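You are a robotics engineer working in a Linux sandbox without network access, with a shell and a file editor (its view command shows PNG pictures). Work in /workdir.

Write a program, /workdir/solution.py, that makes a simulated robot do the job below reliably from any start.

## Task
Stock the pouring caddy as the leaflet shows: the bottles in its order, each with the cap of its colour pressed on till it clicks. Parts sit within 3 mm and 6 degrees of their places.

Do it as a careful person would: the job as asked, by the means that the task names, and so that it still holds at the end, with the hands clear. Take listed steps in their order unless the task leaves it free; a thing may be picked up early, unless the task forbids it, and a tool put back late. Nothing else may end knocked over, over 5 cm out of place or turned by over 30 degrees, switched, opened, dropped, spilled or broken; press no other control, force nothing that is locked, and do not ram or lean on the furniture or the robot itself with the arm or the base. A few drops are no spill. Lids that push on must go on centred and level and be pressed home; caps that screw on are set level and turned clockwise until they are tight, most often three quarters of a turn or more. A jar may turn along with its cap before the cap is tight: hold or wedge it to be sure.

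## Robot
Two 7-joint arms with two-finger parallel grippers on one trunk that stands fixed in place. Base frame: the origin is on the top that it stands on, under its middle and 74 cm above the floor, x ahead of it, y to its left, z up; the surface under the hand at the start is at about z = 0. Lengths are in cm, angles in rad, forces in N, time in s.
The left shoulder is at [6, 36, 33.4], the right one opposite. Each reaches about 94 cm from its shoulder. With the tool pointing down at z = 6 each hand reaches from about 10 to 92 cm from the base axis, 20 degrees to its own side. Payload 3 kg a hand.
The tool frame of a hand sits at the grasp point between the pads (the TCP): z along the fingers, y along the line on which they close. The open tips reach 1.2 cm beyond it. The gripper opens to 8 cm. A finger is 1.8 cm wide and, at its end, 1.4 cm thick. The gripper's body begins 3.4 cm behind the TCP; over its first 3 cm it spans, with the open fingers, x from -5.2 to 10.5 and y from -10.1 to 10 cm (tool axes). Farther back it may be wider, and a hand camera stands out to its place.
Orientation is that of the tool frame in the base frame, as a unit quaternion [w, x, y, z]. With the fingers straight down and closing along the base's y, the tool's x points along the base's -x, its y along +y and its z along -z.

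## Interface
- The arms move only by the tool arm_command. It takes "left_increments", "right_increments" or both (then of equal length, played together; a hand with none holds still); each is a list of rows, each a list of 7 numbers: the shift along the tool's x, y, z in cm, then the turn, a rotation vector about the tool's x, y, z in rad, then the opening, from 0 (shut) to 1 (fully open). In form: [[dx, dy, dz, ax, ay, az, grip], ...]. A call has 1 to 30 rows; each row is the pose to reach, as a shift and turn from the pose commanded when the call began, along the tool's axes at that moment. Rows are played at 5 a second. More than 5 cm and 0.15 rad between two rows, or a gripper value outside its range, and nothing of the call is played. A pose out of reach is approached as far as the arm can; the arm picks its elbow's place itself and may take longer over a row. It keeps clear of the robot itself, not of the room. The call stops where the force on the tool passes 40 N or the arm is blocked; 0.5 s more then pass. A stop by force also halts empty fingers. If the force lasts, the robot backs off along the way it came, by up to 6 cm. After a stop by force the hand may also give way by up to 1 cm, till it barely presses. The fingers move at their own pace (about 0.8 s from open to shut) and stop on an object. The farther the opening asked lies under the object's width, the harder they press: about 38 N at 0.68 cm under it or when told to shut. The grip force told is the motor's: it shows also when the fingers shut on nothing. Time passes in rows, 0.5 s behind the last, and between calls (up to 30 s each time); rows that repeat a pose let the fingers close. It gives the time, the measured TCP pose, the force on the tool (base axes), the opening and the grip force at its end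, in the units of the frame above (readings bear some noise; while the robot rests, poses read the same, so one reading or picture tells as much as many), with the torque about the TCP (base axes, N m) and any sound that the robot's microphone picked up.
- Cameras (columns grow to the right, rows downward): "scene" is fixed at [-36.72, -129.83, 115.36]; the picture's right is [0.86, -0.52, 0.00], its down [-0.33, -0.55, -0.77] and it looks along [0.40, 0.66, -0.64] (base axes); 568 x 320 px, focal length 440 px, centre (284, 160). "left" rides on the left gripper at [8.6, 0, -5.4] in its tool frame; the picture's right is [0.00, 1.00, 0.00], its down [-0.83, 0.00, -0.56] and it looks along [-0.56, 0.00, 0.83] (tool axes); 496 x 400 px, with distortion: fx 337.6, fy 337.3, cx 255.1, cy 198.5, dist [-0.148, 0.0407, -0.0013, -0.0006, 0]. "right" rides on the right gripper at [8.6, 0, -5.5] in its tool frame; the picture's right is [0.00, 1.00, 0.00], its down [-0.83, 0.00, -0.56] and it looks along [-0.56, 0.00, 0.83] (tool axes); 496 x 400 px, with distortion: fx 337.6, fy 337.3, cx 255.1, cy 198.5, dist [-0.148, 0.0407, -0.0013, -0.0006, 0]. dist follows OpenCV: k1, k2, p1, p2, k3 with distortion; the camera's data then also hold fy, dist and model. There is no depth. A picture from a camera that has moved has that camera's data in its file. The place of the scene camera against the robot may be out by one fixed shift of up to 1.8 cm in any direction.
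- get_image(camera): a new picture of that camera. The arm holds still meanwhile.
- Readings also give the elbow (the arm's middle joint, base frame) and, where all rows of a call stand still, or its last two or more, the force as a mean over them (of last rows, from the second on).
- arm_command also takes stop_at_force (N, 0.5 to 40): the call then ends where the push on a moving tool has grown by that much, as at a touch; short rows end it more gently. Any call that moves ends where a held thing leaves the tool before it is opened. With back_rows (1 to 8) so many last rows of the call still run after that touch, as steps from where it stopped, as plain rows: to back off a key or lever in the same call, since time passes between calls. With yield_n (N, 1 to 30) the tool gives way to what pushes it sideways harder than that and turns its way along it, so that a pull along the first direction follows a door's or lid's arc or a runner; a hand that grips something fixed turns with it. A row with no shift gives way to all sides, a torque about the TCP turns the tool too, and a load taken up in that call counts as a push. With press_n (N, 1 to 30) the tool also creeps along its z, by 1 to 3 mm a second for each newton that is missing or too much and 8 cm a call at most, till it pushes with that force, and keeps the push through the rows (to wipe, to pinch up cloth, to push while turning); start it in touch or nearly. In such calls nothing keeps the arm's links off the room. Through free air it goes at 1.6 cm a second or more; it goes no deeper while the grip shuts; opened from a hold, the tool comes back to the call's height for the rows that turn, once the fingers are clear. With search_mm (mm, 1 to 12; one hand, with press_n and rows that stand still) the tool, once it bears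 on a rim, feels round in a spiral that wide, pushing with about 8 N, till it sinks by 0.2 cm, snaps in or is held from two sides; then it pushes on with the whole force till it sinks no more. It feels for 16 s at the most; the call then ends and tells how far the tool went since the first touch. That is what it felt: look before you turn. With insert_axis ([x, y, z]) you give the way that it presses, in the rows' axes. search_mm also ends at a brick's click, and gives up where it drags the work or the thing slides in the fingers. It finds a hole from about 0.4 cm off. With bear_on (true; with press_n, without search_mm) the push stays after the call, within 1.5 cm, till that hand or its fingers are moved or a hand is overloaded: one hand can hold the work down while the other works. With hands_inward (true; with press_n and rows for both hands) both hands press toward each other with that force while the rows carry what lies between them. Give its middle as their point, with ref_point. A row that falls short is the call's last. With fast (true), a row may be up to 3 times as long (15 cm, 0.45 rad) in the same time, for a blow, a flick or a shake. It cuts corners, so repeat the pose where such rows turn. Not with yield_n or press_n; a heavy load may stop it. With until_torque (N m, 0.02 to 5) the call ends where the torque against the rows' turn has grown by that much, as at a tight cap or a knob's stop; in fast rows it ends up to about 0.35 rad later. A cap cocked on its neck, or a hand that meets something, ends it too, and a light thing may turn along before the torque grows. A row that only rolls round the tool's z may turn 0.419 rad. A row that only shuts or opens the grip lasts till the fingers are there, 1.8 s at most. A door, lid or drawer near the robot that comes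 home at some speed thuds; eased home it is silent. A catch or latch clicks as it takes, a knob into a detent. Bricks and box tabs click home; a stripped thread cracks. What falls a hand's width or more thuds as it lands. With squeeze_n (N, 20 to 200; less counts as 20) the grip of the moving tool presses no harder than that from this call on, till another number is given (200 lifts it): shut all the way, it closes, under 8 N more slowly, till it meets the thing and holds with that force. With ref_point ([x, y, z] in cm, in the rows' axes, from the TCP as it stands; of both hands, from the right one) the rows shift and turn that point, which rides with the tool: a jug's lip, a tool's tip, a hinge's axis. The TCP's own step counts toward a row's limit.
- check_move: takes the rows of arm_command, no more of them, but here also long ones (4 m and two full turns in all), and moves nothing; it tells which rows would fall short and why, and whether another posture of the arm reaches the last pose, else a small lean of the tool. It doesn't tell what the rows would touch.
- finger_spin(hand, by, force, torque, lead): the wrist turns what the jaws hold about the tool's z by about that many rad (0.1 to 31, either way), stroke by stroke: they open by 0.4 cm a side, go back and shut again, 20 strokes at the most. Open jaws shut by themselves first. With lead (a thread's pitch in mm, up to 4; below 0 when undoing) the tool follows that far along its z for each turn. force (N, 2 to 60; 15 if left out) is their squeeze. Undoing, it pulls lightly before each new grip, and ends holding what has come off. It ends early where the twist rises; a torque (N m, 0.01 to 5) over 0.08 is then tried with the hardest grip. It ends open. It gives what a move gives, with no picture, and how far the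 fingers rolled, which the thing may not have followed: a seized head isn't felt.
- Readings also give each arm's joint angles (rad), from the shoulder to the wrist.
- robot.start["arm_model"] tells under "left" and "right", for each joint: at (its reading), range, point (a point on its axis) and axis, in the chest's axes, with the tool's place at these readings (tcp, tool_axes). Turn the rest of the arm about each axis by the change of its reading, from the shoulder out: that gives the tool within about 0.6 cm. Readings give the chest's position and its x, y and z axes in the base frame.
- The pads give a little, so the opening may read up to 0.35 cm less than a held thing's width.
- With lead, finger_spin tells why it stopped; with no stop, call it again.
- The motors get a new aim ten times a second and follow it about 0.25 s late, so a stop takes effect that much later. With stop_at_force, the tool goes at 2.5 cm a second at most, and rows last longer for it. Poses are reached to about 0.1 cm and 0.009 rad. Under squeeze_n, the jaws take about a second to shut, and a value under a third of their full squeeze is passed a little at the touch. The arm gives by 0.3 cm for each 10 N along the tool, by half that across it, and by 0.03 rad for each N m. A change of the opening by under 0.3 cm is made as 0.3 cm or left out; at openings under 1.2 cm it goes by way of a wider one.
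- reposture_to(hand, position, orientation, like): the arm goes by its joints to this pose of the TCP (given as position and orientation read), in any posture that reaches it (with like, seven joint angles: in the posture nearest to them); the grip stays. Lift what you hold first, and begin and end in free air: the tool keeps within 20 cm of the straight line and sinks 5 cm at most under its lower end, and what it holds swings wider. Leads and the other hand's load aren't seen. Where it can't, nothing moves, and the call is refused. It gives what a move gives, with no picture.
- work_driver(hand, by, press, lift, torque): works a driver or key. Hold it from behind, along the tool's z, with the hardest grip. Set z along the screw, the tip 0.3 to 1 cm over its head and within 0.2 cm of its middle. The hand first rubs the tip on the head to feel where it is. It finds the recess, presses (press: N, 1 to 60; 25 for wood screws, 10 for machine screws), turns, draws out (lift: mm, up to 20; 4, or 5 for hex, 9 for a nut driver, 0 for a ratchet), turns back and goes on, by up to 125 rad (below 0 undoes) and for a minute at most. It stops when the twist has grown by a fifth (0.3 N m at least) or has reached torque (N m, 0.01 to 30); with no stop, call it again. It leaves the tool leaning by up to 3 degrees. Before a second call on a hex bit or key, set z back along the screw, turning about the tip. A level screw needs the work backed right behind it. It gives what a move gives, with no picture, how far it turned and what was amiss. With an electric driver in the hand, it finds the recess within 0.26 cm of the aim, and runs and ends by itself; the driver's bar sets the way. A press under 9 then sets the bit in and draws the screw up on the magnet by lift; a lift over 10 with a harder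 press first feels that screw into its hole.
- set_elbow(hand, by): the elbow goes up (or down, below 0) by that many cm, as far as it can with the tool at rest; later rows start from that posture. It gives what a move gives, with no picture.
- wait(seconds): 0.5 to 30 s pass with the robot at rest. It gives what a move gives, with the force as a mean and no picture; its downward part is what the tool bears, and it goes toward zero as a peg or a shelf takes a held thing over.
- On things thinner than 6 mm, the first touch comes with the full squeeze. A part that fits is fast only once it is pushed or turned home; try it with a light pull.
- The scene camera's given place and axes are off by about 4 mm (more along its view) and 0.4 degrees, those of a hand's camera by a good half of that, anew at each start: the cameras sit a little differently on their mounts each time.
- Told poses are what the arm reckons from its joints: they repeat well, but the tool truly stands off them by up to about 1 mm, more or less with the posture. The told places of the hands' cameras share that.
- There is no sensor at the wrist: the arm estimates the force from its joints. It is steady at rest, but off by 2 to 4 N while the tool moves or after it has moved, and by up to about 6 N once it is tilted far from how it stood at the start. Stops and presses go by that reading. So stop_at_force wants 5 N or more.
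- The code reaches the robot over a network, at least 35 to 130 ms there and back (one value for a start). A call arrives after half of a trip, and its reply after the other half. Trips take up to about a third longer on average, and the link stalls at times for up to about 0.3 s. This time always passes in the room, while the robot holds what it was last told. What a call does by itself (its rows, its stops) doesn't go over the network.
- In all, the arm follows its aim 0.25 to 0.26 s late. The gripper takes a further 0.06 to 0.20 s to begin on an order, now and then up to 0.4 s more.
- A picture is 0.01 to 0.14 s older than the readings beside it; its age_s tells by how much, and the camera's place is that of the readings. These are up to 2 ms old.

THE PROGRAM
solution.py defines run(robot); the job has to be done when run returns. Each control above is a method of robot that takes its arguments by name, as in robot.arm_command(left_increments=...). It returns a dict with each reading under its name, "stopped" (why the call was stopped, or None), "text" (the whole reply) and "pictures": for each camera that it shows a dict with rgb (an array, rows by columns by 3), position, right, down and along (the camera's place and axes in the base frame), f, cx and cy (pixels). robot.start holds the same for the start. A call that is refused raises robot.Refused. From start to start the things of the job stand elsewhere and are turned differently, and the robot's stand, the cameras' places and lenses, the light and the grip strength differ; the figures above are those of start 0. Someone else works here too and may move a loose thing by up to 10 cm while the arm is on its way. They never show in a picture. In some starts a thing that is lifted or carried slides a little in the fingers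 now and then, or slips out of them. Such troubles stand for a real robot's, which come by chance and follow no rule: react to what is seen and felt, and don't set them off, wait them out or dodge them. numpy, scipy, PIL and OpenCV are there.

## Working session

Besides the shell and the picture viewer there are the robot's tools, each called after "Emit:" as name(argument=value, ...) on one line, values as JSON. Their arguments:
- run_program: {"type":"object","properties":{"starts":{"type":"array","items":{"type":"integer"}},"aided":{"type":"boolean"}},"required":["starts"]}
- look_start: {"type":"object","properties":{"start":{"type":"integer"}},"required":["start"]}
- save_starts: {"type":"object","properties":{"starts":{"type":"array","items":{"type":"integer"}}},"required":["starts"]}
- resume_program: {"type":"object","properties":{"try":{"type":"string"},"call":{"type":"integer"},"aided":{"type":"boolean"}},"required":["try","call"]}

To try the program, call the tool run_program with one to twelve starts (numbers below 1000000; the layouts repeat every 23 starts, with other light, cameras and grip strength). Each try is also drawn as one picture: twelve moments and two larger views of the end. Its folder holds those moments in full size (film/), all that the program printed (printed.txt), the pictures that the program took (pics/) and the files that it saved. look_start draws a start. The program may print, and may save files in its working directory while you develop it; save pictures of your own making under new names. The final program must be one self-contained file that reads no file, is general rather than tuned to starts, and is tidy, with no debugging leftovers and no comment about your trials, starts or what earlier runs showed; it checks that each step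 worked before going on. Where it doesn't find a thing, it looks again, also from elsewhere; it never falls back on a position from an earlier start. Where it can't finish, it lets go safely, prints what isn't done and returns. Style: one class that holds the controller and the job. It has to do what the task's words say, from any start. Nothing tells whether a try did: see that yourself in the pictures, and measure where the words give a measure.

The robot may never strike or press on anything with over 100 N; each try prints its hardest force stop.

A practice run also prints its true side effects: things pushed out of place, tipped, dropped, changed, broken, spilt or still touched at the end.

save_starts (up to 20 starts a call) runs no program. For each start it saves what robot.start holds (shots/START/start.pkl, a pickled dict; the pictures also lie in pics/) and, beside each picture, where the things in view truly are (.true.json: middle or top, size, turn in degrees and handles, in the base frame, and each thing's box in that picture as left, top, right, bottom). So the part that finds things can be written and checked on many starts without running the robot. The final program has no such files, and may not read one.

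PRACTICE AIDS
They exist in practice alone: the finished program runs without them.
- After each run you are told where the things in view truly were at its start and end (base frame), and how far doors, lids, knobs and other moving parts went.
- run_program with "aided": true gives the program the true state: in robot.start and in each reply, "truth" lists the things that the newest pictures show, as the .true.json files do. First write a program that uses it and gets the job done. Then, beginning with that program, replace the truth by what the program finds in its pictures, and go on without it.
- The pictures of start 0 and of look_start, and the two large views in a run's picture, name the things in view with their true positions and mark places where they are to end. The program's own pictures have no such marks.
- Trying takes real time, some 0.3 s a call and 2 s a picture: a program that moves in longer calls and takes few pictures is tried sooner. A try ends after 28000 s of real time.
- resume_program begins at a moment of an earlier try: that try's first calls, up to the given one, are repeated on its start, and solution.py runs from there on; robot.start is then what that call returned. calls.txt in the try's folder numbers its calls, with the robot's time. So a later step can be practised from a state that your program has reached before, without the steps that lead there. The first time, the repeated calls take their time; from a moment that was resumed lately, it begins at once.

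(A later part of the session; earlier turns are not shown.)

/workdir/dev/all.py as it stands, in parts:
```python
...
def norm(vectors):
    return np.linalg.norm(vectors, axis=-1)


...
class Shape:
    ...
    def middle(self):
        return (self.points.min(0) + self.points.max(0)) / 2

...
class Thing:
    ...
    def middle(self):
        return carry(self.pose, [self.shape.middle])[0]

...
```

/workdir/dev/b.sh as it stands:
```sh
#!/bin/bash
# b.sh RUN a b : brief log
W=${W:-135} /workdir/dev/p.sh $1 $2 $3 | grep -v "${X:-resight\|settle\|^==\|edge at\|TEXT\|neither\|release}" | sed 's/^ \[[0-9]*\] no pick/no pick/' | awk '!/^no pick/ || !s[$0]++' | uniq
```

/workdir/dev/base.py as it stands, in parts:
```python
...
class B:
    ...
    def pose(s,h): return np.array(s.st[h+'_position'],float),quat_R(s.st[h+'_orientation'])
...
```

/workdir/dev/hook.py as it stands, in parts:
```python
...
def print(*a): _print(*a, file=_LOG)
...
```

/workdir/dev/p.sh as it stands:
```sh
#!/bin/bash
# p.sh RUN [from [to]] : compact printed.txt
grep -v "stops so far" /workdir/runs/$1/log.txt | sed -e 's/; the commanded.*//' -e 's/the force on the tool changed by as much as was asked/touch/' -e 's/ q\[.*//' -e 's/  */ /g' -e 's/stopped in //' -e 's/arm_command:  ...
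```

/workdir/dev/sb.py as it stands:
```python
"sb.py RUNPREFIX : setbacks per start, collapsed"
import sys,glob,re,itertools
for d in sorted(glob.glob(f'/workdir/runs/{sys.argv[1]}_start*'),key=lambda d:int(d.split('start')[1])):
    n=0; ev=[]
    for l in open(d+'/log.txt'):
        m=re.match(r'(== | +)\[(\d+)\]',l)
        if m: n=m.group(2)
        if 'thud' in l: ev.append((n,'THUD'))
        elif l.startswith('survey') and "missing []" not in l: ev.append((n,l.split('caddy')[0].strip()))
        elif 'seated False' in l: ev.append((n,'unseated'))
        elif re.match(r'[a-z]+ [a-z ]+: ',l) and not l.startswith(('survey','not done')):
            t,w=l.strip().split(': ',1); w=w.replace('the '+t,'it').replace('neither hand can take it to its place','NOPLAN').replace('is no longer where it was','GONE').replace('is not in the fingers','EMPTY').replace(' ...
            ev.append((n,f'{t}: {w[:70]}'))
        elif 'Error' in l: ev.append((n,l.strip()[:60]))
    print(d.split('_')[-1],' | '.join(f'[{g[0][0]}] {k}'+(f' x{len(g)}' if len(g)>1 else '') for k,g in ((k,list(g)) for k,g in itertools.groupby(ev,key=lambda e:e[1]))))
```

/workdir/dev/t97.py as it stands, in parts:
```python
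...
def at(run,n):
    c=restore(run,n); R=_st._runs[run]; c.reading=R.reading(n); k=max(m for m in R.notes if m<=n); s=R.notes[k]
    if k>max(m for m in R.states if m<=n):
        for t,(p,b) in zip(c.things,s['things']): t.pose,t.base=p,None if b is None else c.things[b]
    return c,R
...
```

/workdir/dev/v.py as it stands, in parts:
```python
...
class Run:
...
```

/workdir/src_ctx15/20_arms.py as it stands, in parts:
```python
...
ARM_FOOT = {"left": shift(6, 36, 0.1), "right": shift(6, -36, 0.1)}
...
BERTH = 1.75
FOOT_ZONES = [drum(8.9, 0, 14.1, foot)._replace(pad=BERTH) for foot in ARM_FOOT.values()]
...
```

Emit:
run_program(starts=[80,81,82,83,84,85,86,87,88,89,90,91], aided=true)

```text
start 80: the program ran to its end; ended at 1460 s after 938 calls; force stops 1, the hardest at 40 N; side effects: none; picture: runs/030_start80/film.png
truly, at the start (base frame, cm): pouring caddy middle [30.8, -6.4, 2.1], turned -94.0 degrees; orange paint bottle middle [20.3, 25.8, 4.9], turned 125.0 degrees; green paint bottle middle [32.0, 41.1, 4.9], turned 155.0 degrees; blue paint bottle middle [16.6, 12.1, 4.9], turned 180.0 degrees; split cup middle [53.5, -32.5, 2.5], turned 103.0 degrees; cup divider middle [48.9, 6.5, 3.8], turned -100.0 degrees; paint stirrer middle [47.2, -3.1, 6.3], turned -10.0 degrees; cup divider middle [48.1, 1.6, 3.8], turned -100.0 degrees; paint stirrer middle [46.3, -8.0, 6.3], turned -10.0 degrees; measuring cup middle [23.5, -35.9, 2.4], turned -24.0 degrees; flower strainer middle [35.2, -30.8, 2.7], turned 120.0 degrees; small black canvas middle [46.0, -22.1, 0.9], turned -124.0 degrees; orange spout cap middle [45.8, -33.6, 0.9], turned -167.0 degrees; leaflet middle [63.4, -3.0, 13.3], turned -90.0 degrees; slotted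 holder middle [47.6, -0.8, 1.3], turned -100.0 degrees; small blank canvas middle [37.5, -59.0, 0.9], turned -82.0 degrees
truly, at the end (base frame, cm): pouring caddy middle [30.8, -6.4, 2.1], turned -94.0 degrees; red paint bottle middle [35.5, 1.4, 6.0], turned 114.0 degrees; orange paint bottle middle [34.4, -14.8, 6.0], turned 136.0 degrees; yellow paint bottle middle [35.1, -4.0, 6.0], turned 33.0 degrees; green paint bottle middle [35.9, 6.7, 6.0], turned 137.0 degrees; blue paint bottle middle [34.0, -20.1, 6.0], turned 146.0 degrees; purple paint bottle middle [34.8, -9.4, 6.0], turned 2.0 degrees; split cup middle [28.2, 5.6, 3.6], turned 86.0 degrees; cup divider middle [28.1, 4.3, 4.8], turned 86.0 degrees; paint stirrer middle [28.2, -21.8, 6.9], turned -94.0 degrees; cup divider middle [28.3, 6.9, 4.8], turned -94.0 degrees; paint stirrer middle [24.6, -21.6, 6.9], turned -94.0 degrees; measuring cup middle [27.7, -2.6, 3.5], turned 106.0 degrees; flower strainer middle [27.2, -9.4, 3.8], turned 161.0 degrees; small black canvas middle [26.7, -16.2, 4.0], turned 86.0 degrees; red spout cap middle [35.5, 1.4, 10.3], turned -86.0 degrees
not done: []
END calls 938 t=1460 real=1752 cpu=144

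start 81: the program ran to its end; ended at 1394 s after 926 calls; force stops 0; side effects: none; picture: runs/030_start81/film.png
truly, at the start (base frame, cm): pouring caddy middle [31.0, 17.0, 2.1], turned -90.0 degrees; red paint bottle middle [33.0, 50.2, 4.9], turned 122.0 degrees; orange paint bottle middle [47.9, 48.6, 4.9], turned -41.0 degrees; yellow paint bottle middle [14.9, 50.6, 4.9], turned -1.0 degrees; green paint bottle middle [29.7, 58.8, 4.9], turned 144.0 degrees; blue paint bottle middle [43.1, 37.1, 4.9], turned -32.0 degrees; purple paint bottle middle [20.8, 40.1, 4.9], turned 41.0 degrees; split cup middle [38.2, -16.1, 2.5], turned 63.0 degrees; cup divider middle [44.9, 23.3, 3.8], turned -91.0 degrees; paint stirrer middle [44.7, 13.5, 6.3], turned -1.0 degrees; cup divider middle [44.8, 18.3, 3.8], turned -91.0 degrees; paint stirrer middle [44.7, 8.5, 6.3], turned -1.0 degrees; flower strainer middle [39.6, -29.7, 2.7], turned -177.0 degrees; small black canvas middle [14.4, -17.7, 0.9], turned 163.0 degrees; red spout cap middle [61.4, -14.6, 0.9], turned 179.0 degrees; yellow spout cap middle [7.5, 5.6, 0.9], turned 23.0 degrees
truly, at the end (base frame, cm): pouring caddy middle [31.0, 17.0, 2.1], turned -90.0 degrees; red paint bottle middle [35.1, 25.2, 6.0], turned 107.0 degrees; orange paint bottle middle [35.2, 9.0, 6.0], turned -86.0 degrees; yellow paint bottle middle [35.3, 19.8, 6.0], turned -167.0 degrees; green paint bottle middle [35.1, 30.5, 6.0], turned 114.0 degrees; blue paint bottle middle [35.2, 3.6, 6.0], turned -123.0 degrees; purple paint bottle middle [35.2, 14.3, 6.0], turned -79.0 degrees; split cup middle [27.5, 28.8, 3.6], turned -90.0 degrees; cup divider middle [27.5, 27.5, 4.8], turned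 -90.0 degrees; paint stirrer middle [29.4, 1.5, 6.9], turned -90.0 degrees; cup divider middle [27.5, 30.1, 4.8], turned -90.0 degrees; paint stirrer middle [25.8, 1.5, 6.9], turned 90.0 degrees; flower strainer middle [27.6, 13.8, 3.8], turned 167.0 degrees; small black canvas middle [27.6, 7.0, 4.0], turned -90.0 degrees; red spout cap middle [35.1, 25.2, 10.3], turned -38.0 degrees; orange spout cap middle [35.2, 9.0, 10.3], turned -98.0 degrees
not done: []
END calls 926 t=1394 real=1732 cpu=182

start 82: the program ran to its end; ended at 1271 s after 866 calls; force stops 0; side effects: none; picture: runs/030_start82/film.png
truly, at the start (base frame, cm): pouring caddy middle [30.4, 17.9, 2.1], turned -87.0 degrees; red paint bottle middle [42.7, 52.1, 4.9], turned 8.0 degrees; orange paint bottle middle [47.4, 40.5, 4.9], turned -174.0 degrees; yellow paint bottle middle [17.2, 45.6, 4.9], turned 93.0 degrees; blue paint bottle middle [38.8, 40.2, 4.9], turned -102.0 degrees; purple paint bottle middle [25.5, 41.8, 4.9], turned -177.0 degrees; split cup middle [47.0, 1.5, 2.5], turned 172.0 degrees; cup divider middle [45.6, 25.6, 3.8], turned -88.0 degrees; paint stirrer middle [46.0, 15.8, 6.3], turned 2.0 degrees; cup divider middle [45.8, 20.6, 3.8], turned -88.0 degrees; paint stirrer middle [46.2, 10.8, 6.3], turned 2.0 degrees; measuring cup middle [49.1, -5.7, 2.4], turned -28.0 degrees; flower strainer middle [33.0, -9.6, 2.7], turned -156.0 degrees; small black canvas middle [46.1, -18.3, 0.9], turned -167.0 degrees; yellow spout cap middle [29.2, -20.2, 0.9], turned 5.0 degrees; green spout cap middle [34.8, -21.4, 0.9], turned -128.0 degrees
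truly, at the end (base frame, cm): pouring caddy middle [30.3, 17.9, 2.1], turned -87.0 degrees; red paint bottle middle [34.1, 26.2, 6.0], turned 26.0 degrees; yellow paint bottle middle [34.4, 21.0, 6.0], turned -99.0 degrees; green paint bottle middle [33.8, 31.6, 6.0], turned 21.0 degrees; split cup middle [26.2, 29.6, 3.6], turned -87.0 degrees; cup divider middle [26.3, 28.2, 4.8], turned -87.0 degrees; cup divider middle [26.1, 30.8, 4.8], turned -86.0 degrees; paint stirrer middle [26.1, 2.1, 6.9], turned 93.0 degrees; measuring cup middle [26.7, 21.4, 3.5], turned -39.0 degrees; flower strainer middle [27.1, 14.5, 3.8], turned -123.0 degrees; small black canvas middle [27.5, 7.7, 4.0], turned -177.0 degrees; green spout cap middle [33.8, 31.6, 10.3], turned 42.0 degrees
not done: []
END calls 866 t=1271 real=1598 cpu=132

start 83: the program ran to its end; ended at 1212 s after 815 calls; force stops 0; side effects: none; picture: runs/030_start83/film.png
truly, at the start (base frame, cm): pouring caddy middle [30.9, -17.8, 2.1], turned -86.0 degrees; red paint bottle middle [18.0, 10.2, 4.9], turned -119.0 degrees; orange paint bottle middle [22.7, 24.0, 4.9], turned -51.0 degrees; yellow paint bottle middle [46.4, 29.6, 4.9], turned -26.0 degrees; green paint bottle middle [9.1, -1.2, 4.9], turned 165.0 degrees; blue paint bottle middle [37.5, 31.4, 4.9], turned 19.0 degrees; purple paint bottle middle [56.0, 20.0, 4.9], turned -93.0 degrees; split cup middle [32.3, -42.6, 2.5], turned 121.0 degrees; cup divider middle [48.0, 1.6, 3.8], turned -101.0 degrees; paint stirrer middle [46.1, -8.1, 6.3], turned -11.0 degrees; cup divider middle [47.0, -3.3, 3.8], turned -101.0 degrees; paint stirrer middle [45.2, -13.0, 6.3], turned -11.0 degrees; measuring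 cup middle [46.8, -50.9, 2.4], turned 117.0 degrees; flower strainer middle [52.9, -43.0, 2.7], turned -136.0 degrees; small black canvas middle [28.9, -54.5, 0.9], turned -156.0 degrees; red spout cap middle [21.7, -45.1, 0.9], turned -8.0 degrees
truly, at the end (base frame, cm): pouring caddy middle [30.9, -17.8, 2.1], turned -86.0 degrees; red paint bottle middle [34.6, -9.4, 6.0], turned 139.0 degrees; orange paint bottle middle [35.6, -25.6, 6.0], turned -92.0 degrees; yellow paint bottle middle [34.9, -14.9, 6.0], turned -98.0 degrees; green paint bottle middle [34.2, -4.2, 6.0], turned -177.0 degrees; blue paint bottle middle [35.9, -31.0, 6.0], turned 38.0 degrees; purple paint bottle middle [35.3, -20.2, 6.0], turned 121.0 degrees; split cup middle [26.9, -6.2, 3.6], turned -86.0 degrees; cup divider middle [26.9, -7.5, 4.8], turned -86.0 degrees; paint stirrer middle [30.4, -33.4, 6.9], turned -86.0 degrees; cup divider middle [26.8, -4.9, 4.8], turned 94.0 degrees; paint stirrer middle [26.7, -33.7, 6.9], turned -86.0 degrees; measuring cup middle [27.4, -14.4, 3.5], turned -74.0 degrees; flower strainer middle [27.7, -21.2, 3.8], turned -56.0 degrees; small black canvas middle [28.1, -28.1, 4.0], turned -177.0 degrees; red spout cap middle [34.6, -9.4, 10.3], turned -18.0 degrees
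not done: []
END calls 815 t=1212 real=1542 cpu=114

start 84: the program ran to its end; ended at 1346 s after 901 calls; force stops 0; side effects: none; picture: runs/030_start84/film.png
truly, at the start (base frame, cm): pouring caddy middle [31.1, -9.8, 2.1], turned -90.0 degrees; red paint bottle middle [24.4, 22.9, 4.9], turned 96.0 degrees; orange paint bottle middle [58.7, 12.4, 4.9], turned 171.0 degrees; yellow paint bottle middle [53.7, 18.8, 4.9], turned 106.0 degrees; green paint bottle middle [15.6, -9.1, 4.9], turned 126.0 degrees; blue paint bottle middle [16.2, 5.2, 4.9], turned -129.0 degrees; purple paint bottle middle [19.3, 17.3, 4.9], turned 80.0 degrees; split cup middle [17.2, -53.5, 2.5], turned 27.0 degrees; cup divider middle [45.0, -1.1, 3.8], turned -89.0 degrees; paint stirrer middle [45.2, -10.9, 6.3], turned 1.0 degrees; cup divider middle [45.1, -6.1, 3.8], turned -89.0 degrees; paint stirrer middle [45.3, -15.9, 6.3], turned 1.0 degrees; measuring cup middle [13.4, -22.1, 2.4], turned 51.0 degrees; flower strainer middle [24.3, -43.1, 2.7], turned -122.0 degrees; small black canvas middle [43.7, -35.4, 0.9], turned -112.0 degrees; red spout cap middle [46.8, -47.2, 0.9], turned -130.0 degrees
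truly, at the end (base frame, cm): pouring caddy middle [31.1, -9.8, 2.1], turned -90.0 degrees; red paint bottle middle [35.4, -1.7, 6.0], turned 42.0 degrees; orange paint bottle middle [35.3, -17.9, 6.0], turned 140.0 degrees; yellow paint bottle middle [35.4, -7.2, 6.0], turned 60.0 degrees; green paint bottle middle [35.4, 3.6, 6.0], turned 140.0 degrees; blue paint bottle middle [35.3, -23.3, 6.0], turned -159.0 degrees; purple paint bottle middle [35.4, -12.6, 6.0], turned 80.0 degrees; split cup middle [27.9, 2.0, 3.6], turned -90.0 degrees; cup divider middle [27.9, 0.7, 4.8], turned 90.0 degrees; paint stirrer middle [29.4, -25.3, 6.9], turned -90.0 degrees; cup divider middle [27.9, 3.3, 4.8], turned 90.0 degrees; paint stirrer middle [25.9, -25.3, 6.9], turned -90.0 degrees; measuring cup middle [27.7, -6.2, 3.5], turned 124.0 degrees; flower strainer middle [27.7, -13.0, 3.8], turned -4.0 degrees; small black canvas middle [27.7, -19.8, 4.0], turned -90.0 degrees; red spout cap middle [35.4, -1.7, 10.3], turned -8.0 degrees
not done: []
END calls 901 t=1346 real=1659 cpu=145

start 85: the program ran to its end; ended at 3425 s after 1794 calls; force stops 2, the hardest at 40 N; side effects: none; picture: runs/030_start85/film.png
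truly, at the start (base frame, cm): pouring caddy middle [31.6, -2.2, 2.1], turned -89.0 degrees; red paint bottle middle [18.5, 14.3, 4.9], turned -104.0 degrees; orange paint bottle middle [44.0, 16.2, 4.9], turned -33.0 degrees; yellow paint bottle middle [22.0, 34.3, 4.9], turned -106.0 degrees; green paint bottle middle [11.3, 1.0, 4.9], turned -139.0 degrees; blue paint bottle middle [5.0, 14.4, 4.9], turned -9.0 degrees; purple paint bottle middle [36.9, 33.5, 4.9], turned -49.0 degrees; split cup middle [41.2, -31.4, 2.5], turned 148.0 degrees; paint stirrer middle [44.3, -4.2, 6.3], turned -2.0 degrees; paint stirrer middle [44.1, -9.2, 6.3], turned -2.0 degrees; measuring cup middle [17.0, -24.8, 2.4], turned -146.0 degrees; flower strainer middle [8.1, -21.1, 2.7], turned 103.0 degrees; small black canvas middle [43.2, -44.9, 0.9], turned 164.0 degrees; red spout cap middle [24.8, -33.2, 0.9], turned -2.0 degrees; orange spout cap middle [33.1, -32.6, 0.9], turned -159.0 degrees; yellow spout cap middle [25.0, -26.2, 0.9], turned -160.0 degrees
truly, at the end (base frame, cm): pouring caddy middle [32.0, -3.7, 2.1], turned -88.0 degrees; red paint bottle middle [35.8, 4.6, 6.0], turned -146.0 degrees; orange paint bottle middle [36.4, -11.6, 6.0], turned -42.0 degrees; yellow paint bottle middle [36.0, -0.7, 6.0], turned -73.0 degrees; green paint bottle middle [35.6, 10.1, 6.0], turned -166.0 degrees; blue paint bottle middle [36.7, -17.0, 6.0], turned -67.0 degrees; purple paint bottle middle [36.2, -6.2, 6.0], turned -122.0 degrees; split cup middle [28.1, 8.0, 3.6], turned -88.0 degrees; cup divider middle [28.1, 6.7, 4.8], turned -88.0 degrees; paint stirrer middle [31.3, -19.2, 6.9], turned -88.0 degrees; cup divider middle [28.0, 9.3, 4.8], turned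 -88.0 degrees; paint stirrer middle [27.7, -19.3, 6.9], turned -88.0 degrees; measuring cup middle [48.5, 45.1, 2.4], turned -89.0 degrees; flower strainer middle [28.7, -6.9, 3.8], turned -179.0 degrees; small black canvas middle [29.0, -13.7, 4.0], turned 92.0 degrees; red spout cap middle [35.8, 4.6, 10.3], turned -5.0 degrees
not done: ['blue cap', 'sky measuring cup']
END calls 1794 t=3425 real=3611 cpu=913

start 86: the program ran to its end; ended at 1308 s after 849 calls; force stops 0; side effects: none; picture: runs/030_start86/film.png
truly, at the start (base frame, cm): pouring caddy middle [31.0, 27.0, 2.1], turned -90.0 degrees; red paint bottle middle [18.5, 30.0, 4.9], turned 134.0 degrees; orange paint bottle middle [29.1, 51.7, 4.9], turned -88.0 degrees; yellow paint bottle middle [17.4, 21.5, 4.9], turned 62.0 degrees; green paint bottle middle [49.9, 40.4, 4.9], turned -65.0 degrees; blue paint bottle middle [43.8, 45.3, 4.9], turned -2.0 degrees; purple paint bottle middle [39.0, 55.0, 4.9], turned 104.0 degrees; split cup middle [35.8, 0.8, 2.5], turned -162.0 degrees; cup divider middle [44.5, 34.1, 3.8], turned -86.0 degrees; paint stirrer middle [45.1, 24.3, 6.3], turned 4.0 degrees; cup divider middle [44.8, 29.1, 3.8], turned -86.0 degrees; paint stirrer middle [45.5, 19.3, 6.3], turned 4.0 degrees; measuring cup middle [5.6, 13.3, 2.4], turned 53.0 degrees; flower strainer middle [58.6, -4.4, 2.7], turned -141.0 degrees; small black canvas middle [34.3, -10.6, 0.9], turned -41.0 degrees; red spout cap middle [13.2, 5.1, 0.9], turned 11.0 degrees
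truly, at the end (base frame, cm): pouring caddy middle [31.0, 27.0, 2.1], turned -90.0 degrees; red paint bottle middle [35.2, 35.0, 6.0], turned 72.0 degrees; orange paint bottle middle [35.2, 19.0, 6.0], turned -103.0 degrees; yellow paint bottle middle [35.2, 29.6, 6.0], turned 17.0 degrees; green paint bottle middle [35.2, 40.4, 6.0], turned -35.0 degrees; blue paint bottle middle [35.1, 13.5, 6.0], turned -77.0 degrees; purple paint bottle middle [35.2, 24.4, 6.0], turned 89.0 degrees; split cup middle [27.6, 38.7, 3.6], turned 90.0 degrees; cup divider middle [27.6, 37.4, 4.8], turned 90.0 degrees; paint stirrer middle [29.4, 11.5, 6.9], turned 90.0 degrees; cup divider middle [27.6, 40.0, 4.8], turned -90.0 degrees; paint stirrer middle [25.8, 11.5, 6.9], turned 90.0 degrees; measuring cup middle [27.6, 30.6, 3.5], turned -114.0 degrees; flower strainer middle [27.6, 23.8, 3.8], turned -82.0 degrees; small black canvas middle [27.6, 17.0, 4.0], turned -180.0 degrees; red spout cap middle [35.2, 35.0, 10.3], turned -27.0 degrees
not done: []
END calls 849 t=1308 real=1622 cpu=183

start 87: the program ran to its end; ended at 1325 s after 860 calls; force stops 0; side effects: none; picture: runs/030_start87/film.png
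truly, at the start (base frame, cm): pouring caddy middle [30.5, 5.5, 2.1], turned -90.0 degrees; red paint bottle middle [15.6, 4.8, 4.9], turned -17.0 degrees; orange paint bottle middle [36.3, 33.3, 4.9], turned 166.0 degrees; yellow paint bottle middle [29.4, 44.2, 4.9], turned 145.0 degrees; green paint bottle middle [51.9, 40.2, 4.9], turned -67.0 degrees; blue paint bottle middle [13.3, 22.0, 4.9], turned -53.0 degrees; purple paint bottle middle [45.8, 32.9, 4.9], turned -38.0 degrees; split cup middle [43.0, -34.5, 2.5], turned -101.0 degrees; cup divider middle [43.8, 17.6, 3.8], turned -83.0 degrees; paint stirrer middle [45.1, 7.9, 6.3], turned 7.0 degrees; cup divider middle [44.5, 12.6, 3.8], turned -83.0 degrees; paint stirrer middle [45.7, 2.9, 6.3], turned 7.0 degrees; measuring cup middle [11.6, -18.0, 2.4], turned 122.0 degrees; flower strainer middle [44.7, -11.1, 2.7], turned 133.0 degrees; small black canvas middle [50.2, -22.1, 0.9], turned 73.0 degrees; red spout cap middle [37.7, -27.2, 0.9], turned -102.0 degrees
truly, at the end (base frame, cm): pouring caddy middle [30.5, 5.5, 2.1], turned -90.0 degrees; red paint bottle middle [34.6, 13.6, 6.0], turned -62.0 degrees; orange paint bottle middle [34.7, -2.6, 6.0], turned 115.0 degrees; yellow paint bottle middle [34.6, 8.2, 6.0], turned 101.0 degrees; green paint bottle middle [34.5, 19.0, 6.0], turned -112.0 degrees; blue paint bottle middle [34.7, -8.0, 6.0], turned -67.0 degrees; purple paint bottle middle [34.6, 2.8, 6.0], turned 38.0 degrees; split cup middle [27.1, 17.3, 3.6], turned -90.0 degrees; cup divider middle [27.1, 16.0, 4.8], turned -90.0 degrees; paint stirrer middle [29.0, -10.1, 6.9], turned -90.0 degrees; cup divider middle [27.1, 18.6, 4.8], turned 91.0 degrees; paint stirrer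 middle [25.3, -10.1, 6.9], turned -90.0 degrees; measuring cup middle [27.1, 9.0, 3.5], turned -137.0 degrees; flower strainer middle [27.1, 2.2, 3.8], turned 179.0 degrees; small black canvas middle [27.1, -4.6, 4.0], turned -90.0 degrees; red spout cap middle [34.6, 13.6, 10.3], turned -83.0 degrees
not done: []
END calls 860 t=1325 real=1632 cpu=130

start 88: the program ran to its end; ended at 1562 s after 1088 calls; force stops 0; side effects: none; picture: runs/030_start88/film.png
truly, at the start (base frame, cm): pouring caddy middle [30.6, 16.7, 2.1], turned -89.0 degrees; red paint bottle middle [26.2, 54.4, 4.9], turned 59.0 degrees; orange paint bottle middle [49.7, 35.3, 4.9], turned 133.0 degrees; yellow paint bottle middle [50.5, 56.1, 4.9], turned -158.0 degrees; green paint bottle middle [36.9, 50.0, 4.9], turned -14.0 degrees; blue paint bottle middle [41.3, 39.4, 4.9], turned 139.0 degrees; purple paint bottle middle [17.9, 20.0, 4.9], turned 70.0 degrees; split cup middle [57.5, -11.9, 2.5], turned -122.0 degrees; cup divider middle [43.1, 29.1, 3.8], turned -87.0 degrees; paint stirrer middle [43.6, 19.3, 6.3], turned 3.0 degrees; cup divider middle [43.4, 24.1, 3.8], turned -87.0 degrees; paint stirrer middle [43.8, 14.3, 6.3], turned 3.0 degrees; measuring cup middle [23.1, -8.3, 2.4], turned 178.0 degrees; flower strainer middle [36.9, -12.2, 2.7], turned 58.0 degrees; small black canvas middle [15.8, -24.8, 0.9], turned -113.0 degrees; orange spout cap middle [40.1, -30.0, 0.9], turned 28.0 degrees
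truly, at the end (base frame, cm): pouring caddy middle [30.5, 16.7, 2.1], turned -89.0 degrees; red paint bottle middle [34.5, 24.8, 6.0], turned 15.0 degrees; orange paint bottle middle [34.8, 8.6, 6.0], turned 90.0 degrees; yellow paint bottle middle [34.6, 19.5, 6.0], turned 98.0 degrees; green paint bottle middle [34.4, 30.2, 6.0], turned -13.0 degrees; blue paint bottle middle [35.0, 3.3, 6.0], turned 65.0 degrees; purple paint bottle middle [34.7, 14.0, 6.0], turned 12.0 degrees; split cup middle [27.0, 28.4, 3.6], turned -89.0 degrees; cup divider middle [27.0, 27.1, 4.8], turned 91.0 degrees; paint stirrer middle [29.2, 1.1, 6.9], turned 91.0 degrees; cup divider middle [27.0, 29.7, 4.8], turned -89.0 degrees; paint stirrer middle [25.6, 1.1, 6.9], turned 91.0 degrees; measuring cup middle [27.1, 20.2, 3.5], turned 104.0 degrees; flower strainer middle [27.2, 13.4, 3.8], turned -35.0 degrees; small black canvas middle [27.3, 6.7, 4.0], turned 1.0 degrees; red spout cap middle [34.5, 24.8, 10.3], turned 9.0 degrees
not done: []
END calls 1088 t=1562 real=1844 cpu=161

start 89: the program ran to its end; ended at 1446 s after 946 calls; force stops 0; side effects: none; picture: runs/030_start89/film.png
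truly, at the start (base frame, cm): pouring caddy middle [31.0, 7.0, 2.1], turned -90.0 degrees; red paint bottle middle [27.1, 33.3, 4.9], turned -56.0 degrees; orange paint bottle middle [52.1, 41.0, 4.9], turned -131.0 degrees; yellow paint bottle middle [43.8, 47.6, 4.9], turned -106.0 degrees; green paint bottle middle [35.3, 33.0, 4.9], turned -104.0 degrees; blue paint bottle middle [29.5, 40.1, 4.9], turned -178.0 degrees; purple paint bottle middle [9.9, 7.2, 4.9], turned -112.0 degrees; split cup middle [35.2, -24.2, 2.5], turned -117.0 degrees; cup divider middle [44.0, 14.5, 3.8], turned -90.0 degrees; paint stirrer middle [44.0, 4.7, 6.3], turned 0.0 degrees; cup divider middle [44.0, 9.5, 3.8], turned -90.0 degrees; paint stirrer middle [44.0, -0.3, 6.3], turned 0.0 degrees; measuring cup middle [56.4, -21.6, 2.4], turned -110.0 degrees; flower strainer middle [45.8, -24.0, 2.7], turned -37.0 degrees; small black canvas middle [57.9, -30.5, 0.9], turned -2.0 degrees; red spout cap middle [30.6, -16.0, 0.9], turned -148.0 degrees
truly, at the end (base frame, cm): pouring caddy middle [31.0, 7.0, 2.1], turned -90.0 degrees; red paint bottle middle [35.1, 15.1, 6.0], turned -85.0 degrees; orange paint bottle middle [35.1, -1.1, 6.0], turned 140.0 degrees; yellow paint bottle middle [35.2, 9.8, 6.0], turned -154.0 degrees; green paint bottle middle [35.1, 20.5, 6.0], turned -129.0 degrees; blue paint bottle middle [35.2, -6.5, 6.0], turned 123.0 degrees; purple paint bottle middle [35.2, 4.2, 6.0], turned 113.0 degrees; split cup middle [27.6, 18.8, 3.6], turned 90.0 degrees; cup divider middle [27.6, 17.5, 4.8], turned -90.0 degrees; paint stirrer middle [29.4, -8.5, 6.9], turned 90.0 degrees; cup divider middle [27.6, 20.1, 4.8], turned -90.0 degrees; paint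 stirrer middle [25.8, -8.5, 6.9], turned 90.0 degrees; measuring cup middle [27.5, 10.5, 3.5], turned -78.0 degrees; flower strainer middle [27.6, 3.8, 3.8], turned 9.0 degrees; small black canvas middle [27.5, -3.1, 4.0], turned 90.0 degrees; red spout cap middle [35.1, 15.1, 10.3], turned -99.0 degrees
not done: []
END calls 946 t=1446 real=1701 cpu=164

start 90: the program ran to its end; ended at 1470 s after 949 calls; force stops 0; side effects: none; picture: runs/030_start90/film.png
truly, at the start (base frame, cm): pouring caddy middle [31.0, 42.0, 2.1], turned -90.0 degrees; red paint bottle middle [16.1, 45.1, 4.9], turned -36.0 degrees; orange paint bottle middle [44.1, 59.1, 4.9], turned 119.0 degrees; yellow paint bottle middle [55.7, 69.8, 4.9], turned -142.0 degrees; green paint bottle middle [38.6, 67.9, 4.9], turned -122.0 degrees; blue paint bottle middle [15.4, 54.9, 4.9], turned 163.0 degrees; purple paint bottle middle [22.9, 69.9, 4.9], turned 97.0 degrees; split cup middle [35.9, 18.5, 2.5], turned -85.0 degrees; cup divider middle [45.0, 44.9, 3.8], turned -89.0 degrees; paint stirrer middle [45.2, 35.1, 6.3], turned 1.0 degrees; cup divider middle [45.1, 39.9, 3.8], turned -89.0 degrees; paint stirrer middle [45.3, 30.1, 6.3], turned 1.0 degrees; flower strainer middle [56.1, 13.5, 2.7], turned 0.0 degrees; small black canvas middle [17.6, 6.1, 0.9], turned -82.0 degrees; red spout cap middle [41.8, 20.1, 0.9], turned 94.0 degrees; orange spout cap middle [45.7, -0.1, 0.9], turned 156.0 degrees
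truly, at the end (base frame, cm): pouring caddy middle [31.0, 42.0, 2.1], turned -90.0 degrees; red paint bottle middle [35.1, 50.2, 6.0], turned -95.0 degrees; orange paint bottle middle [35.2, 33.9, 6.0], turned 76.0 degrees; yellow paint bottle middle [35.2, 44.7, 6.0], turned 113.0 degrees; green paint bottle middle [35.1, 55.5, 6.0], turned -62.0 degrees; blue paint bottle middle [35.2, 28.5, 6.0], turned 72.0 degrees; purple paint bottle middle [35.1, 39.3, 6.0], turned 22.0 degrees; split cup middle [27.5, 53.9, 3.6], turned 90.0 degrees; cup divider middle [27.6, 52.6, 4.8], turned -90.0 degrees; paint stirrer middle [29.4, 26.6, 6.9], turned 90.0 degrees; cup divider middle [27.5, 55.2, 4.8], turned -90.0 degrees; paint stirrer middle [25.8, 26.5, 6.9], turned 90.0 degrees; measuring cup middle [27.6, 45.6, 3.5], turned 54.0 degrees; flower strainer middle [27.5, 38.8, 3.8], turned -76.0 degrees; small black canvas middle [27.6, 32.1, 4.0], turned -90.0 degrees; red spout cap middle [35.1, 50.2, 10.3], turned 23.0 degrees
not done: []
END calls 949 t=1470 real=1808 cpu=147

start 91: the program ran to its end; ended at 1448 s after 919 calls; force stops 0; side effects: none; picture: runs/030_start91/film.png
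truly, at the start (base frame, cm): pouring caddy middle [31.0, 47.0, 2.1], turned -90.0 degrees; red paint bottle middle [20.4, 48.0, 4.9], turned 0.0 degrees; orange paint bottle middle [41.5, 70.9, 4.9], turned 34.0 degrees; yellow paint bottle middle [10.0, 81.4, 4.9], turned 109.0 degrees; green paint bottle middle [27.5, 76.6, 4.9], turned -146.0 degrees; blue paint bottle middle [11.1, 68.8, 4.9], turned -119.0 degrees; purple paint bottle middle [40.6, 81.1, 4.9], turned 49.0 degrees; split cup middle [30.9, 13.2, 2.5], turned 29.0 degrees; cup divider middle [44.6, 55.7, 3.8], turned -77.0 degrees; paint stirrer middle [46.9, 46.1, 6.3], turned 13.0 degrees; cup divider middle [45.8, 50.8, 3.8], turned -77.0 degrees; paint stirrer middle [48.1, 41.3, 6.3], turned 13.0 degrees; measuring cup middle [18.2, 26.1, 2.4], turned -141.0 degrees; flower strainer middle [44.3, 7.4, 2.7], turned -12.0 degrees; small black canvas middle [47.1, 30.4, 0.9], turned 33.0 degrees; red spout cap middle [9.1, 23.9, 0.9], turned 137.0 degrees
truly, at the end (base frame, cm): pouring caddy middle [30.9, 47.0, 2.1], turned -90.0 degrees; red paint bottle middle [35.1, 55.2, 6.0], turned -75.0 degrees; orange paint bottle middle [35.1, 38.9, 6.0], turned 19.0 degrees; yellow paint bottle middle [35.1, 49.8, 6.0], turned -11.0 degrees; green paint bottle middle [35.1, 60.5, 6.0], turned -11.0 degrees; blue paint bottle middle [35.2, 33.6, 6.0], turned 106.0 degrees; purple paint bottle middle [35.1, 44.4, 6.0], turned 139.0 degrees; split cup middle [27.5, 58.8, 3.6], turned 91.0 degrees; cup divider middle [27.5, 57.5, 4.8], turned 90.0 degrees; paint stirrer middle [29.4, 31.5, 6.9], turned -90.0 degrees; cup divider middle [27.5, 60.1, 4.8], turned -89.0 degrees; paint stirrer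 middle [25.8, 31.5, 6.9], turned 91.0 degrees; measuring cup middle [27.5, 50.6, 3.5], turned 128.0 degrees; flower strainer middle [27.5, 43.8, 3.8], turned 108.0 degrees; small black canvas middle [27.6, 37.0, 4.0], turned 180.0 degrees; red spout cap middle [35.1, 55.2, 10.3], turned -38.0 degrees
not done: []
END calls 919 t=1448 real=1743 cpu=169
```

```bash
cd /workdir; python3 dev/sb.py 030 | cut -c1-900
```

```text
start80 [248] THUD | [248] green cap: it EMPTY | [319] green cap: it does not go in | [626] blue cap: it GONE
start81 [234] green cap: it GONE | [384] red cap: the right arm falls short
start82 [347] red cap: it GONE | [587] white split cup: the right arm falls short
start83 
start84 [90] red bottle: it EMPTY | [546] THUD | [546] blue cap: stopped (left hand): the held thing left the tool
start85 [546] blue cap: it EMPTY | [582] blue cap: neither hand can get at it | [608] blue cap: row 3 (right hand): the force on the tool changed by as much as was as | [610] blue cap: neither hand can get at it x2 | [648] blue cap: it EMPTY | [668] blue cap: neither hand can get at it x3 | [739] blue cap: it EMPTY | [768] blue cap: the sky measuring cup GONE | [793] blue cap: neither hand can get at it | [1001] sky measuring cup: the blue cap EMPTY | [1052] birch stirrer: it EMPTY | [1146] blue cap: neither hand can get at it x11 | [1374] blue cap: row 2 (left hand): the force on the tool changed by as much as was ask | [1397] blue cap: it EMPTY x2 | [1458] blue cap: row 5 (right hand): the force on the tool changed by as much as was as | [1468] blue cap: it EMPTY x3 | [1579] blue cap: there was no good place for it | [1694] blue cap: neither hand can get at it x5
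start86 
start87 [159] orange bottle: it EMPTY | [781] birch stirrer: it does not go in
start88 [627] orange cap: it GONE
start89 [109] yellow bottle: it EMPTY x2 | [193] purple bottle: it EMPTY | [405] red cap: it EMPTY | [907] birch stirrer: it has shifted
start90 [331] yellow cap: it EMPTY | [506] orange cap: it does not go in x4
start91 [55] THUD | [55] green bottle: stopped (left hand): the held thing left the tool
```

View /workdir/runs/030_start85/film.png

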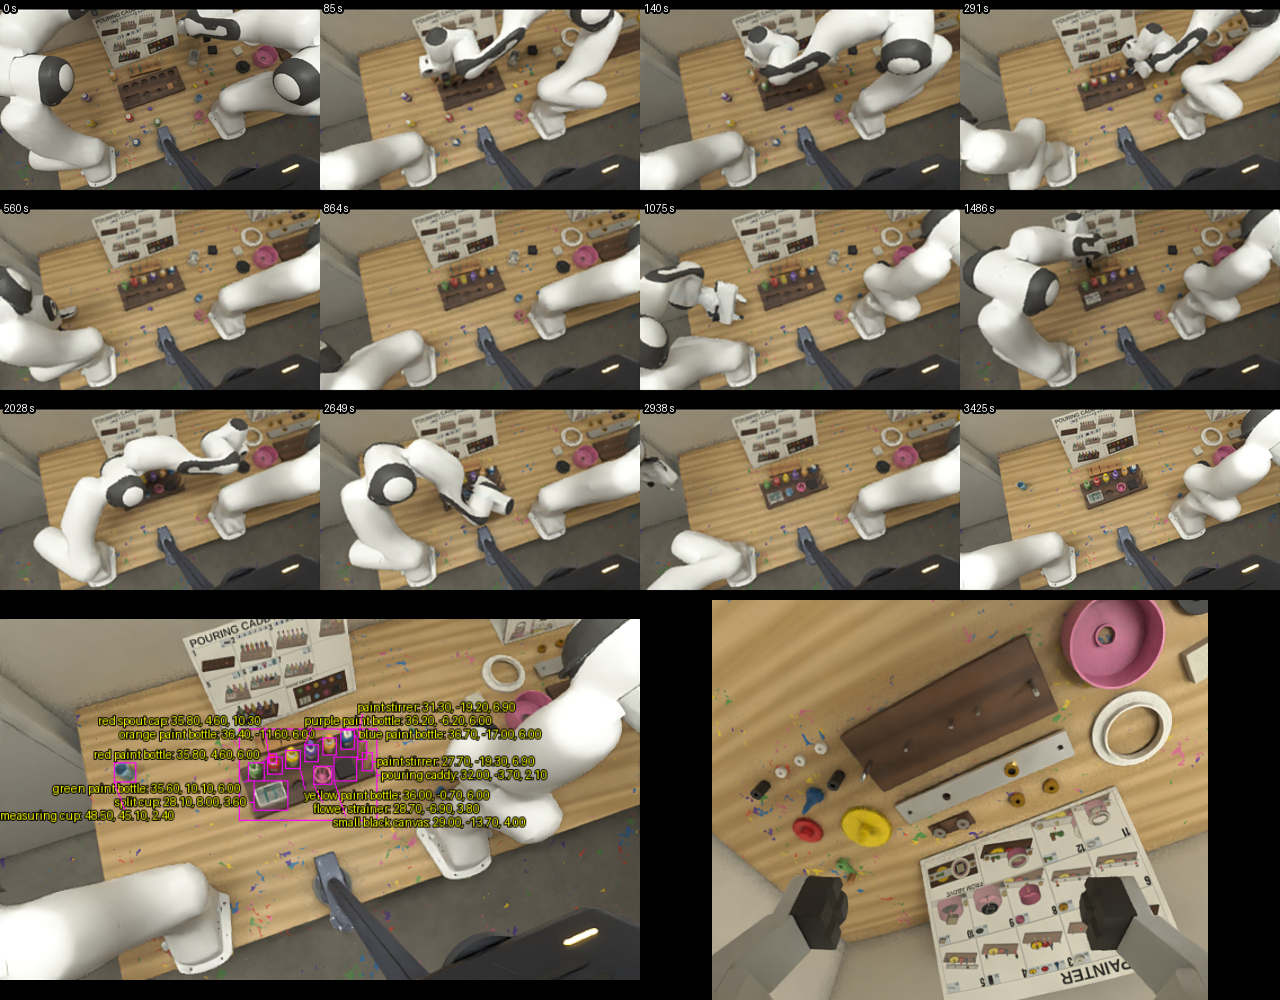

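```bash
cd /workdir; X='^==\|TEXT\|aim\|edge' W=200 dev/b.sh 030_start85 520 700 | cut -c1-200 | head -70; cd dev; cat > tr.py <<'E'
"tr.py RUN name [a:b] : the true track of a thing"
from st import *
R=Run(sys.argv[1]); a,b=map(int,(sys.argv[3] if len(sys.argv)>3 else '0:99999').split(':')); last=[]
for i,(nm,kw,r) in enumerate(R.log):
    if isinstance(r,dict) and r.get('truth') and a<=i+R.first<=b:
        for t in r['truth']:
            if sys.argv[2] in t['name'] and all(norm(np.array(t['centre'])-l)>0.6 for l in last[-2:]):
                last.append(np.array(t['centre'])); print(i+R.first,t['centre'],'yaw',t['yaw'],'tilt',t['tilt'])
E
export OMP_NUM_THREADS=1 OPENBLAS_NUM_THREADS=1; python3 tr.py 030_start85 "blue spout" | head -40
```

```text
 [525] settle x2 miss [-0.03 0.03 0.01] rot [-0.08 0.09 -0.27] 
 [526] STOP row 6 (left hand): touch
 [527] STOP row 7 (left hand): touch
 [527] HEARD snap
 [527] release at [0.13 -0.04 0.08] F [-0.1 0.8 2. ]
 [534] resight blue cap 0.62 d [-0. -0.05 0.19 -0.45 -0. -0. ]
 [534] face blue cap [-0.13 0. ] lean 90 -> 90 
 [534] pick blue cap [16.71 -40.64 0.85] right lean 53 w7.1 cost 21.9
 [542] resight blue cap 0.62 d [0. 0.05 -0.17 2.05 0. 0. ]
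 [545] resight blue cap 0.61 d [0. -0.01 0.1 -0.73 0. -0. ]
 [546] settle x0 miss [-0.04 0.02 0. ] rot [0.04 -0. 0.05] 
blue cap: the blue cap is not in the fingers
 [571] locate blue cap [0. 0.66] [16.48 -37.29 0.85] lean 90 level True base None cpu 7
 [579] resight blue cap 0.63 d [-0. -0.07 0.11 -0.9 -0. -0. ]
 [582] resight blue cap 0.58 d [0. 0.19 -0.04 3.23 0. 0. ]
 [582] face blue cap [-0.08 0. -0.2 0. ] lean 90 -> 90 
no pick for blue cap [16.41 -37.23 0.85]
blue cap: neither hand can get at the blue cap
 [591] locate blue cap [0. 0.59] [16.56 -37.33 1.49] lean 51 level False base None cpu 7
 [594] resight blue cap 0.63 d [-0.08 0. -0.01 -0.38 2.11 0. ]
 [594] face blue cap [0. -0.31] lean 51 -> 53 
 [594] pick blue cap [16.53 -37.32 1.52] right lean 59 w2.8 cost 25.9
 [604] resight blue cap 0.61 d [0.08 -0.01 0.07 -0.15 3.75 -0. ]
 [607] resight blue cap 0.61 d [-0.06 0.03 -0.13 3.04 12.86 -0. ]
 [608] STOP row 3 (right hand): touch
blue cap: row 3 (right hand): touch
no pick for blue cap [16.66 -37.31 1.18]
blue cap: neither hand can get at the blue cap
 [625] locate blue cap [0. 0.47] [16.6 -37.31 1.13] lean 131 level False base None cpu 7
 [625] face blue cap [] lean 131 -> 131 
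no pick for blue cap [16.6 -37.31 1.13]
blue cap: neither hand can get at the blue cap
 [634] locate blue cap [0. 0.53] [16.97 -37.37 1.2 ] lean 0 level True base None cpu 7
 [637] resight blue cap 0.64 d [0.06 -0.04 -0. 0. -0. -0. ]
 [637] face blue cap [0. -0.28] lean 0 -> 0 
 [637] pick blue cap [17.03 -37.4 1.2 ] right lean 57 w5.0 cost 26.0
 [644] resight blue cap 0.49 d [-0.02 0.09 0. 0. -0. -0. ]
 [647] resight blue cap 0.34 d [0.05 0.03 -0. 0. -0. -0. ]
 [648] settle x0 miss [0.04 -0.06 -0.04] rot [-0.01 -0.28 -0.19] 
blue cap: the blue cap is not in the fingers
 [668] locate blue cap [0. 0.59] [15.17 -37.54 0.85] lean 90 level True base None cpu 8
 [668] face blue cap [] lean 90 -> 90 
no pick for blue cap [15.17 -37.54 0.85]
blue cap: neither hand can get at the blue cap
 [689] locate blue cap [0. 0.5] [15.1 -37.47 1.19] lean 138 level False base None cpu 8
 [689] face blue cap [] lean 138 -> 138 
no pick for blue cap [15.1 -37.47 1.19]
blue cap: neither hand can get at the blue cap
```

```bash
cd /workdir/dev; export OMP_NUM_THREADS=1 OPENBLAS_NUM_THREADS=1; python3 v.py 030_start85 534,542,545,571,579,582 3 1.0 draw; python3 q.py 030_start85 543:550 | cut -c1-200; python3 - <<'E'
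from t97 import *
c,R=at('030_start85',534)
for t in c.things:
    if t.pose is not None and t.base is None: print(t,t.middle.round(1),t.pose[:3,2].round(2))
print(FOOT_ZONES, ARM_FOOT, BERTH)
E
grep -n "FOOT_ZONES\|^TRUNK\|^BERTH" ../src/20_arms.py; sed -n '/^TRUNK/,/^$/p' ../src/20_arms.py
```

```text
543 r arm_ 8 [ 20.3 -41.3   3.2] [ 0.63  0.58 -0.88  2.77  0.71  1.16 -0.43] right joints allow a turn about the tool's z of: [2.793, -3.491]
546 r arm_ 4 [ 18.7 -40.    1.6] [ 0.6   0.61 -0.8   2.8   0.8   1.11 -0.46] right joints allow a turn about the tool's z of: [0.349, -1.047]
547 r arm_ 1 [ 18.7 -40.    1.6] [ 0.6   0.61 -0.8   2.8   0.8   1.11 -0.46] right joints allow a turn about the tool's z of: [2.793, -3.491]
548 r arm_ 1 [ 18.7 -40.    1.6] [ 0.6   0.61 -0.8   2.8   0.8   1.11 -0.46] right joints allow a turn about the tool's z of: [2.793, -3.491]
549 r arm_ 13 [ 20.2 -41.4  14.2] [ 1.47  0.4  -1.87  2.87  0.43  1.42 -0.24] right joints allow a turn about the tool's z of: [2.967, -3.491]
550 r arm_ 1 [ 20.2 -41.4  14.1] [ 1.47  0.4  -1.87  2.87  0.43  1.42 -0.24] right joints allow a turn about the tool's z of: [2.967, -3.491]
brown caddy [31.7 -2.1  2.1] [0. 0. 1.]
wood rack [44.4 -1.9  1.2] [0. 0. 1.]
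white leaflet [59.5 -5.6  0. ] [0. 0. 1.]
blue cap [ 16.9 -40.6   0.8] [-1.    0.08  0.  ]
white split cup [ 41.2 -31.4   2.5] [0. 0. 1.]
black canvas [ 43.2 -44.9   0.9] [0. 0. 1.]
pink strainer [  8.3 -21.1   2.6] [0. 0. 1.]
sky measuring cup [ 17.4 -24.8   2.4] [0. 0. 1.]
[Solid(pose=array([[ 1.  ,  0.  ,  0.  ,  6.  ],
       [ 0.  ,  1.  ,  0.  , 36.  ],
       [ 0.  ,  0.  ,  1.  ,  7.15],
       [ 0.  ,  0.  ,  0.  ,  1.  ]]), half=array([8.9 , 8.9 , 7.05]), round=True, pad=1.75), Solid(pose=array([[  1.  ,   0.  ,   0.  ,   6.  ],
       [  0.  ,   1.  ,   0.  , -36.  ],
       [  0.  ,   0.  ,   1.  ,   7.15],
       [  0.  ,   0.  ,   0.  ,   1.  ]]), half=array([8.9 , 8.9 , 7.05]), round=True, pad=1.75)] {'left': array([[ 1. ,  0. ,  0. ,  6. ],
       [ 0. ,  1. ,  0. , 36. ],
       [ 0. ,  0. ,  1. ,  0.1],
       [ 0. ,  0. ,  0. ,  1. ]]), 'right': array([[  1. ,   0. ,   0. ,   6. ],
       [  0. ,   1. ,   0. , -36. ],
       [  0. ,   0. ,   1. ,   0.1],
       [  0. ,   0. ,   0. ,   1. ]])} 1.75
48:TRUNK = [solid for foot in ARM_FOOT.values() for solid in (
53:BERTH = 1.75
54:FOOT_ZONES = [drum(8.9, 0, 14.1, foot)._replace(pad=BERTH) for foot in ARM_FOOT.values()]
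TRUNK = [solid for foot in ARM_FOOT.values() for solid in (
    drum(7.3, 0, 4, foot), drum(6.1, 0, 20, foot),
    box((-15.5, -9.5, 0), (1, 9.5, 1.5), foot), box((-14, -7.5, 0), (0, 7.5, 11), foot))] + [
    drum(4.9, 0, 8), box((-11, -2.8, 8), (7.5, 2.8, 11.2)), box((-45, -2.5, 11), (2.5, 2.5, 110))]
# The robot will not bring a hand or a link within this berth of its other links, or of a zone round each foot.
BERTH = 1.75
FOOT_ZONES = [drum(8.9, 0, 14.1, foot)._replace(pad=BERTH) for foot in ARM_FOOT.values()]
```

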